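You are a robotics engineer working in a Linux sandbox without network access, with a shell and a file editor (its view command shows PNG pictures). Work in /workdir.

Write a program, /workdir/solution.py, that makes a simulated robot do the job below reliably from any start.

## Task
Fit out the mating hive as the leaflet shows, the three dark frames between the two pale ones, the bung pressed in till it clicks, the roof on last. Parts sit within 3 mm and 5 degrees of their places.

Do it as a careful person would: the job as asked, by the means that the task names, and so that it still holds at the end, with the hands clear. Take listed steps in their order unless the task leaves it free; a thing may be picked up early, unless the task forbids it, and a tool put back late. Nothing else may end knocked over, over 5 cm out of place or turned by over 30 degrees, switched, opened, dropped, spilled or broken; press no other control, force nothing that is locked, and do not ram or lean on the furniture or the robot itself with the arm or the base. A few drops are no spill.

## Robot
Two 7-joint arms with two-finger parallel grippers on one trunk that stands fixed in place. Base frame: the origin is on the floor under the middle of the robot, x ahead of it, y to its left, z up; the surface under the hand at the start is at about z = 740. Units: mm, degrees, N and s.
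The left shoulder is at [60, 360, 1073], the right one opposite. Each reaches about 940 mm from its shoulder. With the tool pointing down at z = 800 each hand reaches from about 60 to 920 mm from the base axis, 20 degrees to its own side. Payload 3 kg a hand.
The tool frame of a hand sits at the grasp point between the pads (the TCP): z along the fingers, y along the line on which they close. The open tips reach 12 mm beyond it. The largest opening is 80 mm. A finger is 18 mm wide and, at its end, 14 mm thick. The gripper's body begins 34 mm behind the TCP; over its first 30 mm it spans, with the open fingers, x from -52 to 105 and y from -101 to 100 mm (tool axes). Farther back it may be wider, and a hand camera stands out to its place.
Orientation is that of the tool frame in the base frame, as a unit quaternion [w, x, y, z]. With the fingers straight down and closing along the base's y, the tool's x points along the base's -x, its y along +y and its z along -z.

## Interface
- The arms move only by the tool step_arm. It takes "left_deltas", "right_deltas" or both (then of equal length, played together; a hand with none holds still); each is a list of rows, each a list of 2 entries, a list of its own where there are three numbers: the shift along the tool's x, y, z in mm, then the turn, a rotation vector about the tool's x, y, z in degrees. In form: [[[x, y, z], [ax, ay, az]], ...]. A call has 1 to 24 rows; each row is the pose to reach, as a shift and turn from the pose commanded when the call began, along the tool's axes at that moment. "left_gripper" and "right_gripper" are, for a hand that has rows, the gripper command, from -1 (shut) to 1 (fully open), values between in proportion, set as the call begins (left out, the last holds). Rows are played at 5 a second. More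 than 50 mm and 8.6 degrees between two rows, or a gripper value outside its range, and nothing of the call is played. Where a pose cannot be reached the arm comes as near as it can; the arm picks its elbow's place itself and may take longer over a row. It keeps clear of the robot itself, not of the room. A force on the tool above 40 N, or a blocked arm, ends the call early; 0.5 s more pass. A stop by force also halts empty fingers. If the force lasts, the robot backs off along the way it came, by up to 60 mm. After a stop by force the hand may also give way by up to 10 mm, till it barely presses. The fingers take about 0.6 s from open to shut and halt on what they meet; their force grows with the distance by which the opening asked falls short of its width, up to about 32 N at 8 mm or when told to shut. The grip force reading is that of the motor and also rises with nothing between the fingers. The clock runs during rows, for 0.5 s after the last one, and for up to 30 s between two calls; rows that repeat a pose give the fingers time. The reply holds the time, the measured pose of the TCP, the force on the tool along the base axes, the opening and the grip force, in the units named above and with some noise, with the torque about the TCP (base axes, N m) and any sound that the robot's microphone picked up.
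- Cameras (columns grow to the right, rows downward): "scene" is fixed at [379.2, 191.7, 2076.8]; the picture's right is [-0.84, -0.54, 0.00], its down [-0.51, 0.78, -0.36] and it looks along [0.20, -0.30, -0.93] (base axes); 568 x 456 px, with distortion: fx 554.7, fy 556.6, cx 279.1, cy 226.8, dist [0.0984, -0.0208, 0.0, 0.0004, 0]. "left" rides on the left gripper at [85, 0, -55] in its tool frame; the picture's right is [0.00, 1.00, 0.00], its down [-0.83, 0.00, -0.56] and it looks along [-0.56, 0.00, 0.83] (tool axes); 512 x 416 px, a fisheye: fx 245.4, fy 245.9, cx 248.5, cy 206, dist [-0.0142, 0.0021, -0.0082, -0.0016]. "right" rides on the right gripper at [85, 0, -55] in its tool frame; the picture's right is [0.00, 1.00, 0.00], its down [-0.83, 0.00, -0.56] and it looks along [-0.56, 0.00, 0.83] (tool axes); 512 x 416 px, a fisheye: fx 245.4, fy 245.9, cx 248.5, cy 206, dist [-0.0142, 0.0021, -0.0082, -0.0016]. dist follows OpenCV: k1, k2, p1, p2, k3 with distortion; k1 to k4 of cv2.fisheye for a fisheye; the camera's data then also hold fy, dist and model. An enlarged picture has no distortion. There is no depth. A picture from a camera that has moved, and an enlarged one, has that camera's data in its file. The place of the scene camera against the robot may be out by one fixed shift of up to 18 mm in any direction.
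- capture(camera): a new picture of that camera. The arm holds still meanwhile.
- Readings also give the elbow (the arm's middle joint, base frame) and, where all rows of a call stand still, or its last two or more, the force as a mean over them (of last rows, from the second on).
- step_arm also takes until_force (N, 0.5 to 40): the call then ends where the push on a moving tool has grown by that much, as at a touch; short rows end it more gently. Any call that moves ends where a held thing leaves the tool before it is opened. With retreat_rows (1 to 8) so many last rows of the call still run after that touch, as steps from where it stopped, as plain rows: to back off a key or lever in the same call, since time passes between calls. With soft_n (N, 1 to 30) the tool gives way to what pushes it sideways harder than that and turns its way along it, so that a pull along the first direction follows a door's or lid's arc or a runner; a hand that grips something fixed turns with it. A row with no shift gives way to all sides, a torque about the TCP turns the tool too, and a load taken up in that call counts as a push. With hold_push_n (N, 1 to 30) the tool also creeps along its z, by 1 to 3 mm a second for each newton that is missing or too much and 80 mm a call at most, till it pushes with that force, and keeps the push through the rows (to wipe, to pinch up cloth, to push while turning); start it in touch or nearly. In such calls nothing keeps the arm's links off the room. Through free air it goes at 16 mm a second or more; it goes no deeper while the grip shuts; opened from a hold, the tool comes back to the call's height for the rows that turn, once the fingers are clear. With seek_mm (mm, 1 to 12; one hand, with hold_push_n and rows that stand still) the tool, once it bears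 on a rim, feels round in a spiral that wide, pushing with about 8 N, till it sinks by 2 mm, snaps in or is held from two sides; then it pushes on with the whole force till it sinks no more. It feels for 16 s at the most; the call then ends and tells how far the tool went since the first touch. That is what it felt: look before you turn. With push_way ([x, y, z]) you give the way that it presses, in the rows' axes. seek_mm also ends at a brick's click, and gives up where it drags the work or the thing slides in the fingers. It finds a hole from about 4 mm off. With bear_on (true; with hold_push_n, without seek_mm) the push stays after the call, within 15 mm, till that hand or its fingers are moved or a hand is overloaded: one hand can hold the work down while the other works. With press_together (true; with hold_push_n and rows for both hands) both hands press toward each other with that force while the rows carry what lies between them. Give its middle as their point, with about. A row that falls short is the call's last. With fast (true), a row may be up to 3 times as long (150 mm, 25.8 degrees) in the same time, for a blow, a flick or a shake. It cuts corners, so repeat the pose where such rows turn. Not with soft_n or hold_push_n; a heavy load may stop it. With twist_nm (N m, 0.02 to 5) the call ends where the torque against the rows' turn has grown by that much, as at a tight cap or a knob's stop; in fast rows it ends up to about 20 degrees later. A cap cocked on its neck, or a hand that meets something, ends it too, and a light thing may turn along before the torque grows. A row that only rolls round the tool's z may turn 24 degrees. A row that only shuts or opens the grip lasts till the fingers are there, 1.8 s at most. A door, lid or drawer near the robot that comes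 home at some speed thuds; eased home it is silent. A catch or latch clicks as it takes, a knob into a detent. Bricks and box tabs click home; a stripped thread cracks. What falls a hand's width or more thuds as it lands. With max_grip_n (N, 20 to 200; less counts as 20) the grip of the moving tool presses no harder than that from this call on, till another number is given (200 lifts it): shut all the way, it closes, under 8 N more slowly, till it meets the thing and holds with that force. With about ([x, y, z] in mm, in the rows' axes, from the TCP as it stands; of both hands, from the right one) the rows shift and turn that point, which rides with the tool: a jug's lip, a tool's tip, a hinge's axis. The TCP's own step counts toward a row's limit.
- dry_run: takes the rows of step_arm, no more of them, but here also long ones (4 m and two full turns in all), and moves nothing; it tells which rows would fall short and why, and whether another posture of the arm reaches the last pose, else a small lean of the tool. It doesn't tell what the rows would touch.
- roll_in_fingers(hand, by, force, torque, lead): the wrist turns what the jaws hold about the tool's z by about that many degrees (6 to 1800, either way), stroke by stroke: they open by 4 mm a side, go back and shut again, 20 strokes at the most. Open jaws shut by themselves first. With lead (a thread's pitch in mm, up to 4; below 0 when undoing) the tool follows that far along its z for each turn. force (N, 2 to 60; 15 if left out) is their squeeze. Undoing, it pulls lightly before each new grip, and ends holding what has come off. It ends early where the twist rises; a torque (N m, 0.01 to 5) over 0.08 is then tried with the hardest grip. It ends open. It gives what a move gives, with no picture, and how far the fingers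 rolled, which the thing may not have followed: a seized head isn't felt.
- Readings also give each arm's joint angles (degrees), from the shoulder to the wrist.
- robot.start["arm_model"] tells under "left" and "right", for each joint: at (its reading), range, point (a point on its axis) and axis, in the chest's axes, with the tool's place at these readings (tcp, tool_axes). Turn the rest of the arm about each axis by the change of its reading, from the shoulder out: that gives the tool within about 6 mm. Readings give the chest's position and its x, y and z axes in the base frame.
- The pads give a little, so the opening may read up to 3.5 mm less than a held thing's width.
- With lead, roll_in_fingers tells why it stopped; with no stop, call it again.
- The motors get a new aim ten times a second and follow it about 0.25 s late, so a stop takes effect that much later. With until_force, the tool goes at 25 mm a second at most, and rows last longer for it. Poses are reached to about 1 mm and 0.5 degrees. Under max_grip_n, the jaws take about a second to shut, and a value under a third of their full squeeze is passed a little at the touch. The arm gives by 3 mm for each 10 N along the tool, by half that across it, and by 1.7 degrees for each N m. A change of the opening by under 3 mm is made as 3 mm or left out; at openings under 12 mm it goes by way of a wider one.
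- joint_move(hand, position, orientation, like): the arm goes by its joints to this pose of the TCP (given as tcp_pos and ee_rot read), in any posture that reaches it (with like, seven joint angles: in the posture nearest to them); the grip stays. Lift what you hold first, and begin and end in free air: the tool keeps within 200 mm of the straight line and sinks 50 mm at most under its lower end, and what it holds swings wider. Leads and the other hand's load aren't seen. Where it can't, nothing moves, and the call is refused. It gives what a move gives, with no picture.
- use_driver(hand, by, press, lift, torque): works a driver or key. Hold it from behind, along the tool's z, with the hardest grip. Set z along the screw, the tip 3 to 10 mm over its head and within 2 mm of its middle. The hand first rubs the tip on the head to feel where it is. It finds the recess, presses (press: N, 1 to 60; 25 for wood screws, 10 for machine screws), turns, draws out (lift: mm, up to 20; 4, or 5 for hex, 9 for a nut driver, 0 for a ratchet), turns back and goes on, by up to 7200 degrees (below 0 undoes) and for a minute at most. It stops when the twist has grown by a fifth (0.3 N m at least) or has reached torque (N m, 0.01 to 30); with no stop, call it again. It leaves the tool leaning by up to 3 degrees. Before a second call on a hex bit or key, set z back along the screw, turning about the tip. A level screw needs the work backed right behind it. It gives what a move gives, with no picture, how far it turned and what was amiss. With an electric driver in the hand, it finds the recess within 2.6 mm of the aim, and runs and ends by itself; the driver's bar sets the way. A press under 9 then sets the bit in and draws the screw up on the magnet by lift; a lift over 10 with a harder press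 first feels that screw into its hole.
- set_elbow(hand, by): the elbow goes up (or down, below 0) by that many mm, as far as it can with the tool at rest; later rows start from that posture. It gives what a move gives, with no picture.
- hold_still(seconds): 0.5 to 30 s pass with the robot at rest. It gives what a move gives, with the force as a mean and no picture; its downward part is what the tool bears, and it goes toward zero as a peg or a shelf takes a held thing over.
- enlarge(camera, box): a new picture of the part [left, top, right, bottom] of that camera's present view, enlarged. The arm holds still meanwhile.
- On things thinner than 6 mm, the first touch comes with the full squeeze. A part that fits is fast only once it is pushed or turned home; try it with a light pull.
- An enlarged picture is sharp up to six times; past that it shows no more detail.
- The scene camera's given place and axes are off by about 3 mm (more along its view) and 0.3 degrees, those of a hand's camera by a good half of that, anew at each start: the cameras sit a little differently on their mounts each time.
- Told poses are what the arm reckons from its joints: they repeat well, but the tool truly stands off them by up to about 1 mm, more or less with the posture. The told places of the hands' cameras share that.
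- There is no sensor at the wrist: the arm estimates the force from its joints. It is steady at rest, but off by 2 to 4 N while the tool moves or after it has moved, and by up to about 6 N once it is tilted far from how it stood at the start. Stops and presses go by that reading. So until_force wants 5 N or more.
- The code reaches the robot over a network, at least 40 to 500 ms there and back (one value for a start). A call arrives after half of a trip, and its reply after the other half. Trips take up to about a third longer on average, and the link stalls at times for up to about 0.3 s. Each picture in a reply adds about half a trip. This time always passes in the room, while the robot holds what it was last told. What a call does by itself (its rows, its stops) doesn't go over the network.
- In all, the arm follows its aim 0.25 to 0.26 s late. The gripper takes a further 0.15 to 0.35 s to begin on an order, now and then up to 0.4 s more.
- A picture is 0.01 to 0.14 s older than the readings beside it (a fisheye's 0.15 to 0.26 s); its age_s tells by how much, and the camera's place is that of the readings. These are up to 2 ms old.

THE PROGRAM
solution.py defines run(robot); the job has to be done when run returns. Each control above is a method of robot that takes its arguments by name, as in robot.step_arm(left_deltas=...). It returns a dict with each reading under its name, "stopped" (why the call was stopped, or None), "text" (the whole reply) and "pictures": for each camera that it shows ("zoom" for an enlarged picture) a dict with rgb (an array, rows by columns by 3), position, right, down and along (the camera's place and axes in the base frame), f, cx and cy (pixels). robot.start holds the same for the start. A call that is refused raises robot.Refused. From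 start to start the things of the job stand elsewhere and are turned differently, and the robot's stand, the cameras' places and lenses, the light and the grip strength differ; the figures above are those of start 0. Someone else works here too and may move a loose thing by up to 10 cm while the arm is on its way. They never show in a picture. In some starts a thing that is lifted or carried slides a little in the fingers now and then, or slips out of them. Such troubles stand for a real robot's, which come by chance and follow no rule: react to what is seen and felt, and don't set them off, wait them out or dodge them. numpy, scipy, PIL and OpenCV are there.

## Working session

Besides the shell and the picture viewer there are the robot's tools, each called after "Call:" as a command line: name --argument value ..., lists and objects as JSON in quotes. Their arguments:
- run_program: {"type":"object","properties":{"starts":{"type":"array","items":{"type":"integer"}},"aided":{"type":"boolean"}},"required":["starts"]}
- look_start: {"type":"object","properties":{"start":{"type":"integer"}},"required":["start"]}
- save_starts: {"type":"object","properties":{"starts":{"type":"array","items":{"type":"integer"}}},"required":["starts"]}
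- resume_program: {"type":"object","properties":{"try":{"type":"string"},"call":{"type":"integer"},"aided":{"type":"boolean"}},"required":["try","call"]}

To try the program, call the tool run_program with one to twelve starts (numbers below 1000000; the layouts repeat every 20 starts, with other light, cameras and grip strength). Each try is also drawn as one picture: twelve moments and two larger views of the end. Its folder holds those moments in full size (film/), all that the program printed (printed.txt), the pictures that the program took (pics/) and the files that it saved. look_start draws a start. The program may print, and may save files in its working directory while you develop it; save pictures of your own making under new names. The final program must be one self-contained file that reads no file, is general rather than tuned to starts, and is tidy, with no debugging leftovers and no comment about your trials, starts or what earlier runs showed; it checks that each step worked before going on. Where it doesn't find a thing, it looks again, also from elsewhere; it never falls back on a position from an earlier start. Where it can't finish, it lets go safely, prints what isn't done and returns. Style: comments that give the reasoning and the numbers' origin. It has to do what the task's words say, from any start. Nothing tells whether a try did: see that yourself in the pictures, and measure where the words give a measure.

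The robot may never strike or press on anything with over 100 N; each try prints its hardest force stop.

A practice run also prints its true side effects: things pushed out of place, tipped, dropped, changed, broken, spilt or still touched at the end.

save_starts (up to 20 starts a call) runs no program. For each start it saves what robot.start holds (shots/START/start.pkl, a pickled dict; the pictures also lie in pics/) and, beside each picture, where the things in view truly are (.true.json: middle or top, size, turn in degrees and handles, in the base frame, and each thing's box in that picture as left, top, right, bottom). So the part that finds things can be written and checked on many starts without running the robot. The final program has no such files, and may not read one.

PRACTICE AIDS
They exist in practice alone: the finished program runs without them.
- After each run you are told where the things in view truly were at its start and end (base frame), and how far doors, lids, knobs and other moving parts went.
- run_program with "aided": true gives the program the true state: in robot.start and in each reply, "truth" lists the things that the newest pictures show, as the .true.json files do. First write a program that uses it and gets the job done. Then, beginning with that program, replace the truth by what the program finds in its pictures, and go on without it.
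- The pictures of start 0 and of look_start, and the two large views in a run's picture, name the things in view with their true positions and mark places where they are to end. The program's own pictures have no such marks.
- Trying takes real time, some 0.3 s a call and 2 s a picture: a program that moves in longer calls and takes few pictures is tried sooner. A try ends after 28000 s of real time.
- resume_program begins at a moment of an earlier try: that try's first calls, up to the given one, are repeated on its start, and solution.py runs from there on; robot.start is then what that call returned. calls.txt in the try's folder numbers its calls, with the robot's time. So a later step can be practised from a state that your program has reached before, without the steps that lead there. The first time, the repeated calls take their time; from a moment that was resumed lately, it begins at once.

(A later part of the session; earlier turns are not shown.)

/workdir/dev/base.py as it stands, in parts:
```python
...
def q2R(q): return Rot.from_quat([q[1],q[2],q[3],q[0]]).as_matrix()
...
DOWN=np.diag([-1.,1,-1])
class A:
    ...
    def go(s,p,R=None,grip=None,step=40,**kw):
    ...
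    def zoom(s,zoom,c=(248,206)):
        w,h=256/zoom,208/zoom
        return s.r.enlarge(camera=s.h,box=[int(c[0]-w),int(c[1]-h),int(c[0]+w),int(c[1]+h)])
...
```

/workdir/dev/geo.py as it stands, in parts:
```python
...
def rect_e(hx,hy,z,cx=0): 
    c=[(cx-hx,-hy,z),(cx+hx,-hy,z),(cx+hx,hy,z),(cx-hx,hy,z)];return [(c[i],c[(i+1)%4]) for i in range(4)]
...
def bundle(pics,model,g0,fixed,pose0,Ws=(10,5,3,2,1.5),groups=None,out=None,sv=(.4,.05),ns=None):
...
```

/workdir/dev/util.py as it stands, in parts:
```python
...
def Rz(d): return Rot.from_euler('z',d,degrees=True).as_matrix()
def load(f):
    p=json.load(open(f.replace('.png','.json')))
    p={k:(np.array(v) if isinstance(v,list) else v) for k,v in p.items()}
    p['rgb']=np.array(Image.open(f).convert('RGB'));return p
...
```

View /workdir/pics/m.png

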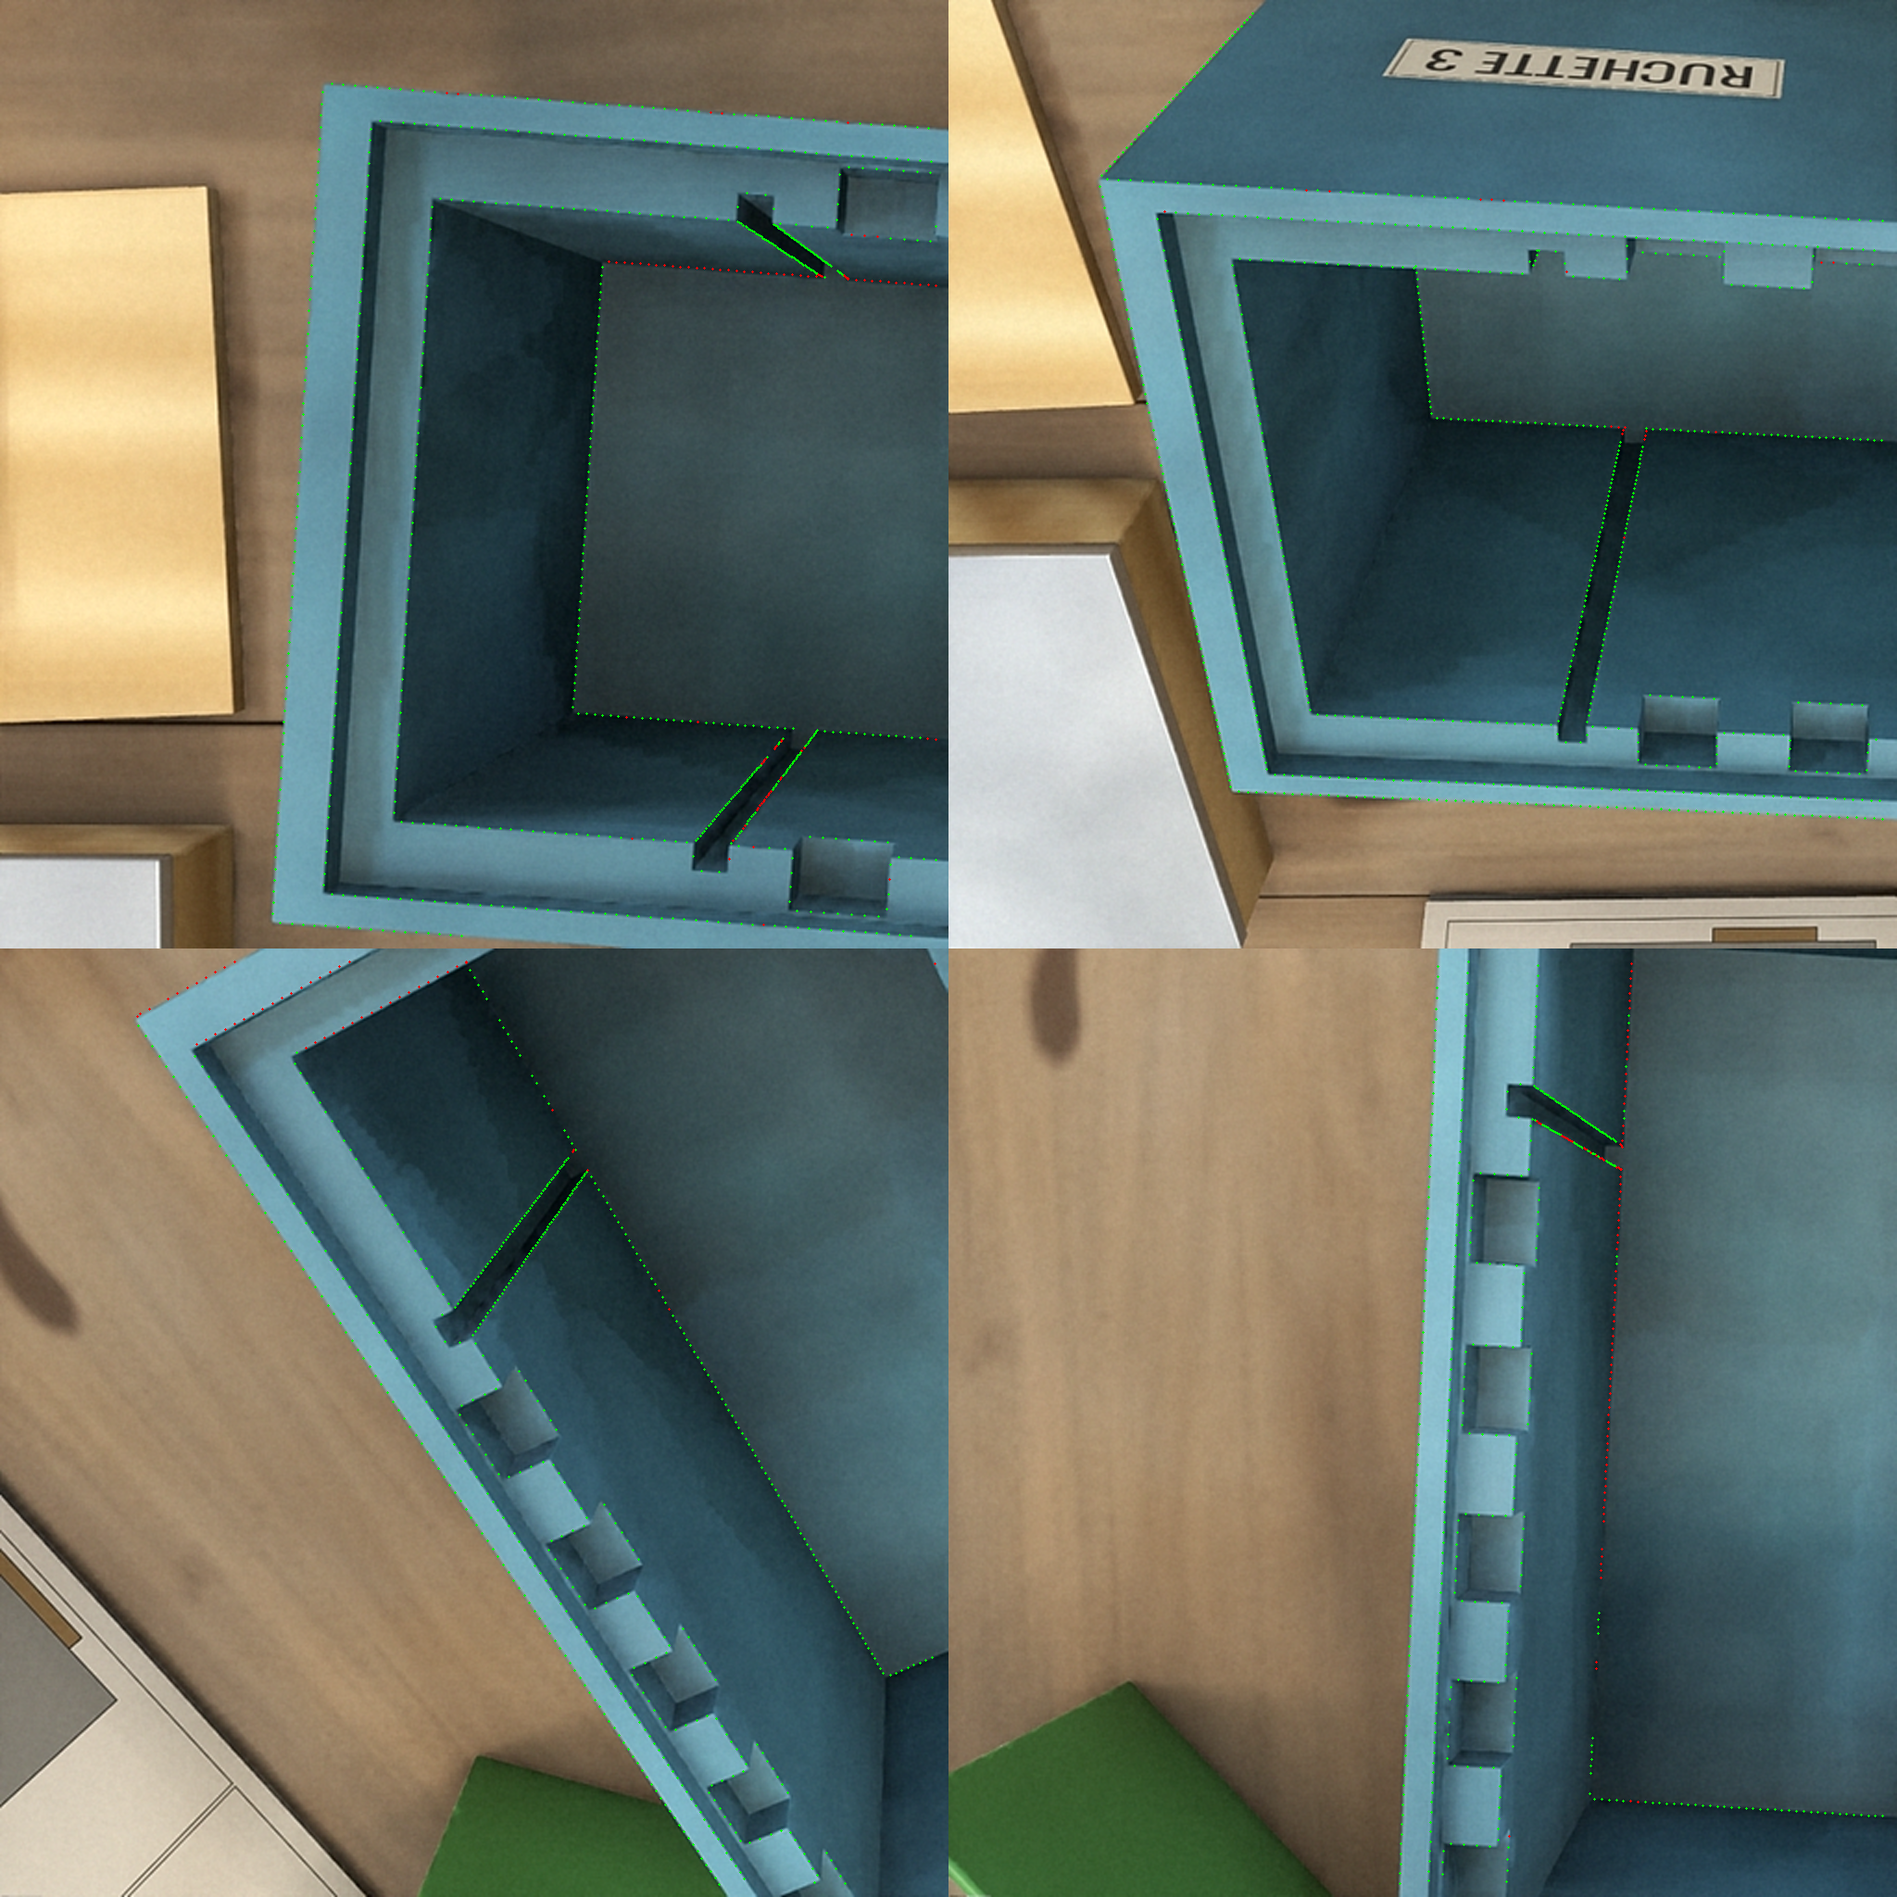

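```bash
cd /workdir; cat > dev/g1.py <<'E'
from geo import *
import glob
pics=[load(f) for f in sorted(glob.glob('/workdir/runs/004_start13/pics/*zoom.png'))]
for p in pics: print(p['position'],p['f'],p['cx'],p['cy'],p['age_s'])
g0=dict(ox=136,oy=74,rx=127,ry=68,cx=118,cy=56,zl=143,zf=20,n0=-99,np=34,nw=17.5,ny=67,nz=132,sx=60.5,sw=6.4,sy=61)
c=np.array([644,-195,740])+Rz(-94)@[0,14,0]
bundle(pics,hive,g0,['ox'],np.r_[c,-94],Ws=(8,4,3,3,2,1.5))
bundle(pics,hive,g0,['ox'],np.r_[c,-94],Ws=(8,4,3,3,2,1.5),groups=list(range(len(pics))),sv=(1,.2))
E
cd dev; python3 g1.py
```

```text
[ 634.8 -200.2 1207.8] 350.4 258.2 256.9 0.168
[ 634.9 -200.2 1207.8] 976.9 569.6 258.0 0.168
[ 634.8 -200.2 1207.8] 1077.0 260.3 258.2 0.178
[ 634.8 -200.2 1207.8] 982.1 -50.1 258.2 0.188
[ 459.8 -194.7 1152.3] 350.4 258.2 256.9 0.194
[ 460.  -194.6 1152.4] 882.1 491.6 255.8 0.191
[ 460.  -194.6 1152.4] 895.6 46.4 255.8 0.191
[ 577.4 -312.4 1180.9] 350.4 258.2 256.9 0.19
[ 577.4 -312.3 1180.9] 882.1 491.6 255.8 0.177
[ 577.3 -312.3 1180.9] 895.6 46.4 255.8 0.177
[ 578.5  -76.9 1179.6] 350.4 258.2 256.9 0.169
[ 578.4  -77.  1179.5] 882.1 491.6 255.8 0.193
[ 578.4  -77.  1179.5] 895.6 46.4 255.8 0.179
[ 645.1 -219.2 1208.9] 350.4 258.2 256.9 0.188
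[ 645.1 -219.2 1208.9] 882.1 491.6 255.8 0.188
[ 645.1 -219.2 1208.8] 895.6 46.4 255.8 0.198
{'ox': 136.0, 'oy': 73.95, 'rx': 127.22, 'ry': 68.23, 'cx': 118.15, 'cy': 56.16, 'zl': 143.04, 'zf': 19.73, 'n0': -99.03, 'np': 34.01, 'nw': 17.72, 'ny': 67.14, 'nz': 131.87, 'sx': 60.5, 'sw': 6.45, 'sy': 61.15}
pose [ 657.46 -196.76  738.73  -93.82] cam [-0.15 -1.24  0.51  0.01  0.08 -0.04]
[[-0.04 -0.18 -0.25  0.01  0.    0.  ]
 [-0.15  0.01  0.18  0.04  0.02  0.  ]
 [-0.11  0.28 -0.16 -0.01 -0.02 -0.02]
 [ 0.11  0.04  0.05  0.05  0.04 -0.01]
 [ 0.19 -0.15  0.18  0.08 -0.01  0.04]]
rms 0.22680103131796892
{'ox': 136.0, 'oy': 73.93, 'rx': 127.21, 'ry': 68.2, 'cx': 118.15, 'cy': 56.14, 'zl': 142.99, 'zf': 19.57, 'n0': -99.06, 'np': 34.03, 'nw': 17.73, 'ny': 67.11, 'nz': 131.81, 'sx': 60.53, 'sw': 6.46, 'sy': 61.12}
pose [ 657.62 -196.52  738.53  -93.86] cam [ 0.05 -1.07  0.57  0.02  0.07 -0.01]
[[-0.32 -0.09 -0.46  0.03 -0.09  0.02]
 [-0.27 -0.16 -0.46  0.02 -0.03  0.03]
 [ 0.01  0.05 -0.79 -0.04  0.01  0.01]
 [-0.01 -0.11 -0.39  0.01 -0.    0.02]
 [-0.05  0.13  0.17  0.09 -0.02 -0.03]
 [-0.06  0.17  0.47  0.08  0.07 -0.03]
 [ 0.03  0.06  0.08  0.05  0.07 -0.02]
 [-0.45  0.18 -0.21  0.03 -0.06  0.07]
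 [-0.17 -0.14 -0.1   0.05 -0.04 -0.  ]
 [ 0.16  0.27  0.12 -0.06 -0.02 -0.02]
 [ 0.07  0.05  0.15  0.1   0.01 -0.05]
 [ 0.03 -0.1   0.78  0.18  0.03  0.01]
 [ 0.19  0.1  -0.03  0.09  0.07  0.  ]
 [ 0.41 -0.25  0.04  0.12  0.01  0.07]
 [-0.61 -0.11  0.3   0.09 -0.17  0.02]
 [ 1.08 -0.07  0.34  0.07  0.07  0.02]]
rms 0.16226368424868773
```

```bash
cd /workdir; cat > dev/g2.py <<'E'
from geo import *
L=lambda *ns:[load(f'/workdir/runs/005_start12/pics/{n:03d}_zoom.png') for n in ns]
def box_e(hx,hy,z0,z1,cx=0): return rect_e(hx,hy,z1,cx)+rect_e(hx,hy,z0,cx)+[((cx+a*hx,b*hy,z0),(cx+a*hx,b*hy,z1)) for a in (-1,1) for b in (-1,1)]
def bx(hx,hy,z0,z1,cx=0): return ((cx-hx,-hy,z0),(cx+hx,hy,z1))
def circ(r,z,n=16): 
    a=np.linspace(0,2*np.pi,n+1);r=r/np.cos(np.pi/n*.8);P=np.stack([r*np.cos(a),r*np.sin(a),0*a+z],1);return [(P[i],P[i+1]) for i in range(n)]
def board(g):
    E=rect_e(g['hx'],g['hy'],g['t'])+circ(g['r'],g['t']);B=[bx(g['hx'],g['hy'],0,g['t'])]
    for s in (-1,1):E+=rect_e(g['bw'],g['bl'],23,s*g['bx']);B+=[bx(g['bw'],g['bl'],0,23,s*g['bx'])]
    return E,B
bundle(L(32,35,37),board,dict(hx=126,hy=67,t=7,r=12.3,bw=5.7,bl=45,bx=50),['hx'],[420,-446,740,133],Ws=(8,4,3,2,1.5))
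def roof(g):
    E=rect_e(g['hx'],g['hy'],g['t'])+rect_e(g['hx'],g['hy'],0)+box_e(g['bl'],g['bw'],g['t'],66);return E,[bx(g['hx'],g['hy'],0,g['t']),bx(g['bl'],g['bw'],0,66)]
bundle(L(40,42,44),roof,dict(hx=146.5,hy=84.5,t=40,bl=40,bw=8),['hx'],[718,-508,740,-100],Ws=(8,6,4,3,2,1.5),out=[1,2])
def feeder(g):
    E=box_e(g['hx'],g['hy'],0,118)[:4]+rect_e(g['hx'],g['hy'],0)
    return E+[((-20,s*g['d'],g['dz']),(20,s*g['d'],g['dz'])) for s in (-1,1)],[bx(g['hx'],g['hy'],0,116)]
bundle(L(12,14,17),feeder,dict(hx=24,hy=53,d=2.5,dz=118),['hy'],[753,227,740,13],Ws=(10,6,4,3,2))
def rack(g):
    E=box_e(130,70,0,g['t']);B=[bx(130,70,0,g['t'])]
    for k in range(5):
        x=g['x0']+k*g['p'];E+=rect_e(g['w'],g['l'],120,x);B+=[bx(8,66,110,120,x),bx(7,52,0,110,x)]
    E+=rect_e(g['ew'],g['el'],g['ez'],g['ex']);B+=[bx(2.5,60,0,131,g['ex'])]
    return E,B
bundle(L(2,4,7,9),rack,dict(t=24,x0=-105,p=42,w=8,l=66,ew=2.5,el=60,ez=131,ex=105),['p'],[600,160,740,-90],Ws=(8,4,3,2,1.5))
E
cd dev; python3 g2.py
```

```text
{'hx': 126.0, 'hy': 67.09, 't': 7.71, 'r': 12.34, 'bw': 5.61, 'bl': 44.53, 'bx': 50.06}
pose [ 418.93 -445.4   739.67  132.65] cam [-0.65  0.04 -0.06  0.05  0.03 -0.02]
[[-0.01  0.12 -0.11  0.02  0.02  0.01]
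 [ 0.   -0.18  0.1  -0.01 -0.03  0.01]
 [ 0.01  0.05  0.01  0.01  0.01 -0.03]]
rms 0.1263427612540869
{'hx': 146.5, 'hy': 84.3, 't': 39.23, 'bl': 39.55, 'bw': 7.53}
pose [ 715.78 -507.36  740.81  -99.78] cam [ 0.14  0.54 -0.4   0.24 -0.03 -0.03]
[[ 0.06 -0.04 -0.02  0.03  0.02  0.03]
 [-0.09 -0.    0.22  0.02 -0.04 -0.02]
 [ 0.03  0.04 -0.2   0.    0.06 -0.01]]
rms 0.18942774545287974
{'hx': 23.42, 'hy': 53.0, 'd': 2.38, 'dz': 119.13}
pose [754.18 226.61 735.39  12.68] cam [ 0.61 -2.77 -1.88 -0.42  0.22  0.13]
[[-0.21  0.2   0.3   0.04 -0.02 -0.03]
 [ 0.08 -0.05  0.03 -0.01  0.01  0.01]
 [ 0.12 -0.15 -0.33  0.   -0.02  0.01]]
rms 0.3111601022158328
{'t': 23.56, 'x0': -104.82, 'p': 42.0, 'w': 7.84, 'l': 65.93, 'ew': 2.57, 'el': 60.18, 'ez': 131.24, 'ex': 105.14}
pose [600.41 159.24 741.1  -90.1 ] cam [ 0.5   1.98 -0.11  0.08  0.07  0.05]
[[ 0.19 -0.22 -0.24 -0.02  0.01 -0.02]
 [-0.07  0.25 -0.05  0.01  0.02  0.04]
 [-0.05 -0.    0.2  -0.04  0.01 -0.04]
 [-0.07 -0.03  0.1   0.02  0.02  0.03]]
rms 0.17525011322130166
```

View /workdir/pics/m.png

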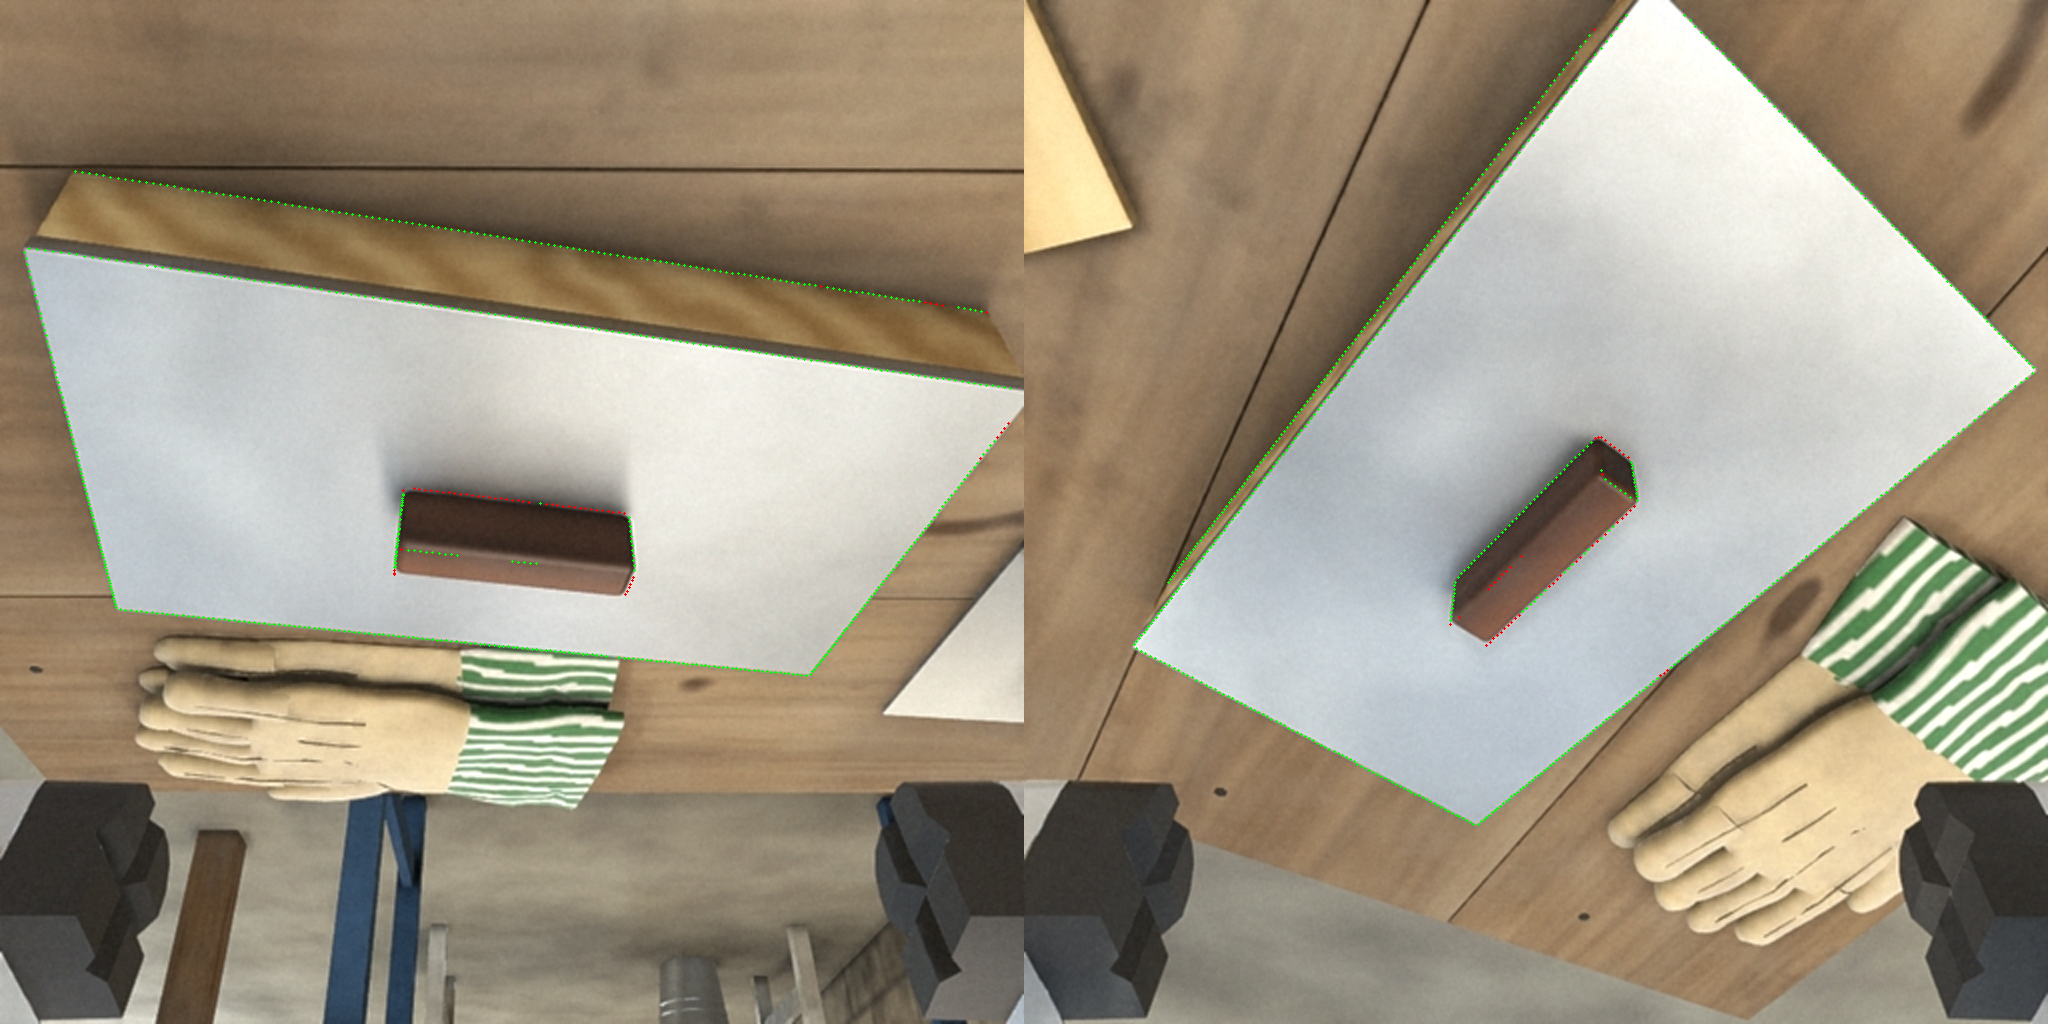

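```bash
cd /workdir; cat dev/base.py > solution.py; cat >> solution.py <<'E'
def run(robot):
    R=A(robot,'right');L=A(robot,'left')
    L.go([400,400,1150])
    def rep(t,r):
        e=np.array(r['right_tcp_pos'])-R.p;a=Rot.from_matrix(q2R(r['right_ee_rot'])@R.R.T).as_rotvec(degrees=True)
        print(t,r['time_s'],R.p.round(1),e.round(1),a.round(2),r['right_ft_force'],r['right_grip_width'])
    for p0 in ([600,-200,1030],[780,-150,1030]):
        p=np.array(p0,float)
        rep('go',R.go(p,DOWN))
        rep('hold',robot.hold_still(seconds=1))
        for d in ([0,0,-10],[0,.3,0],[0,.3,0],[0,.3,0],[0,-.3,0],[0,-.3,0],[0,-.3,0],[.3,0,0],[.3,0,0],[-.3,0,0],[-.3,0,0],[0,0,-3],[0,0,-3],[0,0,-10],[0,0,5],[0,0,-5],[0,0,-80]):
            p=p+d;rep(d,R.go(p,step=15))
        for a in (.3,.6,.3,0): rep(a,R.go(p,Rz(a)@DOWN))
    R.go([450,-400,1000]);R.go([450,-330,800],grip=-1)
    r=robot.step_arm(right_deltas=[[[0,0,8*i],[0,0,0]] for i in range(1,9)],until_force=6);print(r['text'],r['stopped'],list(r))
    r=robot.step_arm(right_deltas=[[[0,0,0],[0,0,0]]]*3);print(r['right_tcp_pos'],r['right_ft_force'])
    r=robot.step_arm(right_deltas=[[[0,0,-20],[0,0,0]]]*3);print(r['right_tcp_pos'],r['right_ft_force'])
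    for g in (-.5,-.55,-.45,-.6,-.8,-.75,-.9):
        r=robot.step_arm(right_deltas=[[[0,0,0],[0,0,0]]],right_gripper=g);print(g,r['time_s'],r['right_grip_width'])
    print(robot.dry_run(right_deltas=[[[0,0,-200],[0,0,0]],[[-100,0,-200],[0,0,90]]])['text'])
    print(robot.dry_run(right_deltas=[[[0,0,-200],[0,0,0]],[[-500,0,-200],[0,0,90]],[[-100,0,-200],[0,0,170]],[[-100,0,-200],[0,0,250]]])['text'])
    for box in ([0,0,511,415],[60,0,440,340],[100,0,400,300],[100,20,400,200]):
        r=robot.enlarge(camera='right',box=box);z=r['pictures']['zoom'];print(box,z['f'],z['cx'],z['cy'],z['rgb'].shape,list(r))
E
```

```text
(no output)
```

Call:
run_program --starts '[13]'

```text
start 13: the program ran to its end; ended at 81 s after 65 calls; force stops 1, the hardest at 40 N; side effects: none; picture: runs/007_start13/film.png
truly, at the start (base frame, mm): mating hive middle [644.0, -195.0, 815.0], turned -94.0 degrees; foundation frame middle [685.0, 170.0, 805.0], turned -86.0 degrees; comb frame middle [682.0, 212.0, 805.0], turned -86.0 degrees; comb frame middle [693.0, 44.0, 805.0], turned -86.0 degrees; comb frame middle [688.0, 128.0, 805.0], turned -86.0 degrees; foundation frame middle [691.0, 86.0, 805.0], turned -86.0 degrees; queen excluder middle [696.0, 2.0, 810.0], turned -86.0 degrees; candy feeder middle [839.0, -57.0, 799.0], turned -139.0 degrees; crown board middle [645.0, -536.0, 751.0], turned -88.0 degrees; hive roof middle [821.0, -556.0, 773.0], turned -90.0 degrees; feed bung middle [482.0, -68.0, 750.0], turned -100.0 degrees; frame holder middle [689.0, 107.0, 752.0], turned -86.0 degrees
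truly, at the end (base frame, mm): mating hive middle [644.0, -195.0, 815.0], turned -94.0 degrees; foundation frame middle [685.0, 170.0, 805.0], turned -86.0 degrees; comb frame middle [682.0, 212.0, 805.0], turned -86.0 degrees; comb frame middle [693.0, 44.0, 805.0], turned -86.0 degrees; comb frame middle [688.0, 128.0, 805.0], turned -86.0 degrees; foundation frame middle [691.0, 86.0, 805.0], turned -86.0 degrees; queen excluder middle [696.0, 2.0, 810.0], turned -86.0 degrees; candy feeder middle [839.0, -57.0, 799.0], turned -139.0 degrees; crown board middle [645.0, -536.0, 751.0], turned -88.0 degrees; hive roof middle [821.0, -556.0, 773.0], turned -90.0 degrees; feed bung middle [482.0, -68.0, 750.0], turned -100.0 degrees
0.] [0.3, -0.4, 1.1] 80.2
time_s: 66.9
left_tcp_pos: [400.7, 400.3, 1149.7]
left_ee_rot: [-0.002, -0.001, 1.0, 0.001]
left_ft_force: [1.0, 0.7, -0.5]
left_ft_torque: [0.07, -0.05, 0.09]
left_grip_width: 80.2
left_grasp_force: 0.1
left_joint angles: [2.4, -39.8, -7.2, 143.3, -4.9, 76.5, -1.9]
left_elbow: [-79.2, 376.2, 1368.2]
right_tcp_pos: [449.1, -330.6, 753.3]
right_ee_rot: [0.0, 0.0, 1.0, -0.002]
right_ft_force: [0.3, -0.4, 1.3]
right_ft_torque: [0.06, 0.04, -0.07]
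right_grip_width: 0.0
right_grasp_force: 25.9
right_joint angles: [3.0, 21.4, 0.4, 154.4, -4.3, 4.2, 7.7]
right_elbow: [251.9, -349.1, 1337.0]
right joints allow a turn about the tool's z of: [160.0, -270.0]
chest position: [0.2, -0.1, 1073.0]
chest axes: [[1.0, 0.0, -0.0002], [0.0, 1.0, 0.0], [0.0002, 0.0, 1.0]]
stops so far: 1, the hardest at 40 N
stopped in row 7 (right hand): the force on the tool passed its limit at 40 N (the readings are from after the stop); the commanded pose is now the measured one stopped in row 7 (right hand): the force on the tool passed its limit at 40 N (the readings are from after the stop); the commanded pose is now the measured one ['stopped', 'text', 'time_s', 'left_tcp_pos', 'left_ee_rot', 'left_ft_force', 'left_ft_torque', 'left_grip_width', 'left_grasp_force', 'left_joint angles', 'left_elbow', 'right_tcp_pos', 'right_ee_rot', 'right_ft_force', 'right_ft_torque', 'right_grip_width', 'right_grasp_force', 'right_joint angles', 'right_elbow', "right joints allow a turn about the tool's z of", 'chest position', 'chest axes', 'stops so far', 'stopped in row 7 (right hand)', 'pictures']
[449.4, -330.5, 752.2] [0.3, -0.7, 0.7]
[449.0, -330.1, 772.5] [-1.5, -0.5, 0.2]
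-0.5 70.8 20.1
-0.55 72.2 17.1
-0.45 73.5 22.0
-0.6 74.8 16.0
-0.8 76.2 8.0
-0.75 77.9 9.9
-0.9 79.2 4.2
every row is in reach
right hand would fall short: row 2, 3, 4 (row 2: the arm is stretched; short by 90.0 mm and 16.0 degrees; another posture of the arm reaches the last pose)
[0, 0, 511, 415] 119.4 255.8 255.8 (512, 512, 3) ['stopped', 'text', '0.49 times; it has an f, cx and cy of its own', 'pictures']
[60, 0, 440, 340] 119.4 255.8 255.8 (512, 512, 3) ['stopped', 'text', '0.49 times; it has an f, cx and cy of its own', 'pictures']
[100, 0, 400, 300] 239.2 251.6 375.8 (512, 512, 3) ['stopped', 'text', '0.97 times; it has an f, cx and cy of its own', 'pictures']
[100, 20, 400, 200] 265.1 251.9 418.4 (512, 512, 3) ['stopped', 'text', '1.08 times; it has an f, cx and cy of its own', 'pictures']
```

```bash
cd /workdir; cat runs/007*/printed.txt
```

```text
go 4.3 [ 600. -200. 1030.] [ 0.1 -0.2  0.2] [0.   0.11 0.  ] [-0.8, 0.2, 0.4] 80.2
hold 6.0 [ 600. -200. 1030.] [-0.1 -0.2 -0.2] [0. 0. 0.] [-1.5, -0.5, 0.4] 80.2
[0, 0, -10] 7.1 [ 600. -200. 1020.] [0.  0.1 0.4] [0. 0. 0.] [-0.3, -1.0, 1.1] 80.2
[0, 0.3, 0] 8.2 [ 600.  -199.7 1020. ] [-0.1 -0.2  0.5] [0. 0. 0.] [-0.3, -1.0, 0.9] 80.2
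[0, 0.3, 0] 9.3 [ 600.  -199.4 1020. ] [0.  0.3 0.3] [0. 0. 0.] [-0.2, -1.1, 0.3] 80.2
[0, 0.3, 0] 10.4 [ 600.  -199.1 1020. ] [ 0.  -0.1  0.3] [0. 0. 0.] [-0.1, -1.3, 0.2] 80.2
[0, -0.3, 0] 11.6 [ 600.  -199.4 1020. ] [0.  0.2 0.3] [0. 0. 0.] [-0.1, -1.4, 0.3] 80.2
[0, -0.3, 0] 12.7 [ 600.  -199.7 1020. ] [-0.2 -0.8  0.4] [0. 0. 0.] [0.0, -0.7, -0.2] 80.2
[0, -0.3, 0] 13.8 [ 600. -200. 1020.] [-0.2 -0.4  0.4] [0. 0. 0.] [-0.1, -0.8, -0.1] 80.2
[0.3, 0, 0] 14.9 [ 600.3 -200.  1020. ] [-0.4 -0.4  0.4] [0. 0. 0.] [0.1, -0.8, -0.1] 80.2
[0.3, 0, 0] 16.0 [ 600.6 -200.  1020. ] [-0.7 -0.4  0.4] [0. 0. 0.] [0.0, -0.8, -0.1] 80.2
[-0.3, 0, 0] 17.1 [ 600.3 -200.  1020. ] [-0.5 -0.4  0.4] [0. 0. 0.] [-0.2, -0.8, -0.2] 80.2
[-0.3, 0, 0] 18.2 [ 600. -200. 1020.] [-0.2 -0.3  0.4] [0. 0. 0.] [-0.3, -0.8, -0.2] 80.2
[0, 0, -3] 19.3 [ 600. -200. 1017.] [-0.3 -0.4 -0.1] [0.   0.11 0.  ] [-0.1, -0.9, 1.0] 80.2
[0, 0, -3] 20.4 [ 600. -200. 1014.] [-0.2 -0.3  0.3] [0. 0. 0.] [0.9, -0.1, 1.3] 80.2
[0, 0, -10] 21.6 [ 600. -200. 1004.] [-0.2 -0.3  0.2] [0.   0.11 0.  ] [0.5, -0.4, -0.2] 80.2
[0, 0, 5] 22.7 [ 600. -200. 1009.] [ 0.1 -0.3  0.2] [0. 0. 0.] [0.6, -1.3, 0.0] 80.2
[0, 0, -5] 23.8 [ 600. -200. 1004.] [-0.1 -0.1 -0.2] [0.   0.11 0.  ] [0.2, 0.4, 0.9] 80.2
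[0, 0, -80] 25.9 [ 600. -200.  924.] [-0.2 -0.1  0.2] [0.   0.11 0.  ] [0.0, -0.7, 0.2] 80.2
0.3 27.0 [ 600. -200.  924.] [-0.2 -0.1  0.3] [ 0.   0.  -0.3] [-0.1, -0.6, 0.1] 80.2
0.6 28.1 [ 600. -200.  924.] [-0.2 -0.2  0.3] [ 0.    0.   -0.14] [0.6, -0.4, 0.8] 80.2
0.3 29.2 [ 600. -200.  924.] [-0.2 -0.2  0.3] [0.   0.   0.16] [0.5, -0.6, 0.7] 80.2
0 30.4 [ 600. -200.  924.] [-0.2 -0.1  0.3] [0.   0.11 0.  ] [-0.2, -0.5, 0.5] 80.2
go 32.5 [ 780. -150. 1030.] [-0.3  0.1 -0.1] [-0.    0.11  0.  ] [-0.4, -0.8, 0.7] 80.2
hold 34.2 [ 780. -150. 1030.] [-0.3  0.   0.1] [ 0.  0. -0.] [-0.2, -0.6, 0.5] 80.2
[0, 0, -10] 35.3 [ 780. -150. 1020.] [-0.4  0.2 -0.3] [ 0.  0. -0.] [-0.1, -0.6, 0.6] 80.2
[0, 0.3, 0] 36.4 [ 780.  -149.7 1020. ] [-0.4  0.  -0.3] [ 0.  0. -0.] [0.1, -0.4, 0.8] 80.2
[0, 0.3, 0] 37.5 [ 780.  -149.4 1020. ] [-0.4 -0.3 -0.3] [ 0.  0. -0.] [-0.1, -0.3, 0.8] 80.2
[0, 0.3, 0] 38.7 [ 780.  -149.1 1020. ] [-0.6  0.4 -0.3] [ 0.  0. -0.] [-0.1, -0.6, 0.5] 80.2
[0, -0.3, 0] 39.8 [ 780.  -149.4 1020. ] [-0.3 -0.4 -0.3] [ 0.  0. -0.] [-0.3, -0.3, 0.5] 80.2
[0, -0.3, 0] 40.9 [ 780.  -149.7 1020. ] [-0.3  0.  -0.3] [ 0.  0. -0.] [-0.4, -0.3, 0.4] 80.2
[0, -0.3, 0] 42.0 [ 780. -150. 1020.] [-0.3  0.3 -0.3] [ 0.  0. -0.] [-0.3, -0.3, 0.6] 80.2
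[0.3, 0, 0] 43.1 [ 780.3 -150.  1020. ] [ 0.3  0.1 -0.1] [-0.    0.11  0.  ] [-0.6, -0.9, 0.3] 80.2
[0.3, 0, 0] 44.3 [ 780.6 -150.  1020. ] [0.  0.1 0. ] [ 0.  0. -0.] [-0.7, -0.9, 0.6] 80.2
[-0.3, 0, 0] 45.4 [ 780.3 -150.  1020. ] [ 0.3  0.1 -0.1] [ 0.  0. -0.] [-0.6, -0.8, 0.6] 80.2
[-0.3, 0, 0] 46.5 [ 780. -150. 1020.] [-0.4  0.2 -0.2] [ 0.  0. -0.] [0.0, -0.9, 0.1] 80.2
[0, 0, -3] 47.6 [ 780. -150. 1017.] [-0.4  0.4 -0.9] [-0.    0.11  0.  ] [-0.1, -1.0, 0.5] 80.2
[0, 0, -3] 48.7 [ 780. -150. 1014.] [-0.6  0.2 -0.3] [-0.    0.11  0.  ] [0.2, -0.5, 0.8] 80.2
[0, 0, -10] 49.8 [ 780. -150. 1004.] [-0.3  0.2  0. ] [ 0.  0. -0.] [0.1, -0.9, 0.8] 80.2
[0, 0, 5] 50.9 [ 780. -150. 1009.] [-0.3  0.2  0. ] [-0.    0.11  0.  ] [0.5, -0.3, -1.0] 80.2
[0, 0, -5] 52.0 [ 780. -150. 1004.] [-0.3  0.6 -0.2] [ 0.  0. -0.] [0.1, -0.9, 0.4] 80.2
[0, 0, -80] 54.3 [ 780. -150.  924.] [-0.1 -0.2 -0.6] [-0.    0.11  0.  ] [0.8, -0.8, 0.0] 80.2
0.3 55.4 [ 780. -150.  924.] [-0.1 -0.2 -0.5] [ 0.   0.  -0.3] [0.9, -1.0, 0.1] 80.2
0.6 56.5 [ 780. -150.  924.] [-0.1 -0.3 -0.5] [ 0.    0.   -0.14] [0.2, -0.6, 0.6] 80.2
0.3 57.6 [ 780. -150.  924.] [-0.1 -0.3 -0.5] [0.   0.   0.16] [0.3, -0.7, 0.6] 80.2
0 58.8 [ 780. -150.  924.] [-0.1 -0.3 -0.5] [0. 0. 0.] [0.3, -0.4, 1.1] 80.2
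time_s: 66.9
left_tcp_pos: [400.7, 400.3, 1149.7]
left_ee_rot: [-0.002, -0.001, 1.0, 0.001]
left_ft_force: [1.0, 0.7, -0.5]
left_ft_torque: [0.07, -0.05, 0.09]
left_grip_width: 80.2
left_grasp_force: 0.1
left_joint angles: [2.4, -39.8, -7.2, 143.3, -4.9, 76.5, -1.9]
left_elbow: [-79.2, 376.2, 1368.2]
right_tcp_pos: [449.1, -330.6, 753.3]
right_ee_rot: [0.0, 0.0, 1.0, -0.002]
right_ft_force: [0.3, -0.4, 1.3]
right_ft_torque: [0.06, 0.04, -0.07]
right_grip_width: 0.0
right_grasp_force: 25.9
right_joint angles: [3.0, 21.4, 0.4, 154.4, -4.3, 4.2, 7.7]
right_elbow: [251.9, -349.1, 1337.0]
right joints allow a turn about the tool's z of: [160.0, -270.0]
chest position: [0.2, -0.1, 1073.0]
chest axes: [[1.0, 0.0, -0.0002], [0.0, 1.0, 0.0], [0.0002, 0.0, 1.0]]
stops so far: 1, the hardest at 40 N
stopped in row 7 (right hand): the force on the tool passed its limit at 40 N (the readings are from after the stop); the commanded pose is now the measured one stopped in row 7 (right hand): the force on the tool passed its limit at 40 N (the readings are from after the stop); the commanded pose is now the measured one ['stopped', 'text', 'time_s', 'left_tcp_pos', 'left_ee_rot', 'left_ft_force', 'left_ft_torque', 'left_grip_width', 'left_grasp_force', 'left_joint angles', 'left_elbow', 'right_tcp_pos', 'right_ee_rot', 'right_ft_force', 'right_ft_torque', 'right_grip_width', 'right_grasp_force', 'right_joint angles', 'right_elbow', "right joints allow a turn about the tool's z of", 'chest position', 'chest axes', 'stops so far', 'stopped in row 7 (right hand)', 'pictures']
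[449.4, -330.5, 752.2] [0.3, -0.7, 0.7]
[449.0, -330.1, 772.5] [-1.5, -0.5, 0.2]
-0.5 70.8 20.1
-0.55 72.2 17.1
-0.45 73.5 22.0
-0.6 74.8 16.0
-0.8 76.2 8.0
-0.75 77.9 9.9
-0.9 79.2 4.2
every row is in reach
right hand would fall short: row 2, 3, 4 (row 2: the arm is stretched; short by 90.0 mm and 16.0 degrees; another posture of the arm reaches the last pose)
[0, 0, 511, 415] 119.4 255.8 255.8 (512, 512, 3) ['stopped', 'text', '0.49 times; it has an f, cx and cy of its own', 'pictures']
[60, 0, 440, 340] 119.4 255.8 255.8 (512, 512, 3) ['stopped', 'text', '0.49 times; it has an f, cx and cy of its own', 'pictures']
[100, 0, 400, 300] 239.2 251.6 375.8 (512, 512, 3) ['stopped', 'text', '0.97 times; it has an f, cx and cy of its own', 'pictures']
[100, 20, 400, 200] 265.1 251.9 418.4 (512, 512, 3) ['stopped', 'text', '1.08 times; it has an f, cx and cy of its own', 'pictures']
```

```bash
cd /workdir; python3 - <<'E'
import sys,pickle;sys.path.insert(0,'dev')
from base import *
M=[]
for s in range(20):
    d=pickle.load(open(f'shots/{s}/start.pkl','rb'))
    for h in ('left','right'):
        p=d['pictures'][h];R=q2R(d[h+'_ee_rot']);M.append(np.r_[R.T@(p['position']-d[h+'_tcp_pos']),R.T@p['along'],R.T@p['right'],p['f'],p['cx'],p['cy']])
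M=np.array(M);np.set_printoptions(suppress=True,precision=4);print(M.mean(0),M.std(0))
E
cat dev/base.py > solution.py; cat >> solution.py <<'E'
def run(robot):
    R=A(robot,'right');L=A(robot,'left')
    L.go([L.p[0],L.p[1],1240]);R.go([525,-350,1240]);L.go([525,150,1240]);robot.hold_still(seconds=.5)
    for h in ('right','left'):
        r=robot.enlarge(camera=h,box=[100,120,397,132]);z=r['pictures']['zoom'];print(z['f'],z['cx'],z['cy'])
    pickle.dump(r.get('truth'),open('truth.pkl','wb'))
E
```

```text
[ 85.0517   0.0424 -54.772   -0.562    0.0002   0.8271  -0.       1.
  -0.0002 245.4    248.5    206.    ] [0.7804 0.921  0.3033 0.001  0.0011 0.0007 0.0008 0.     0.001  0.
 0.     0.    ]
```

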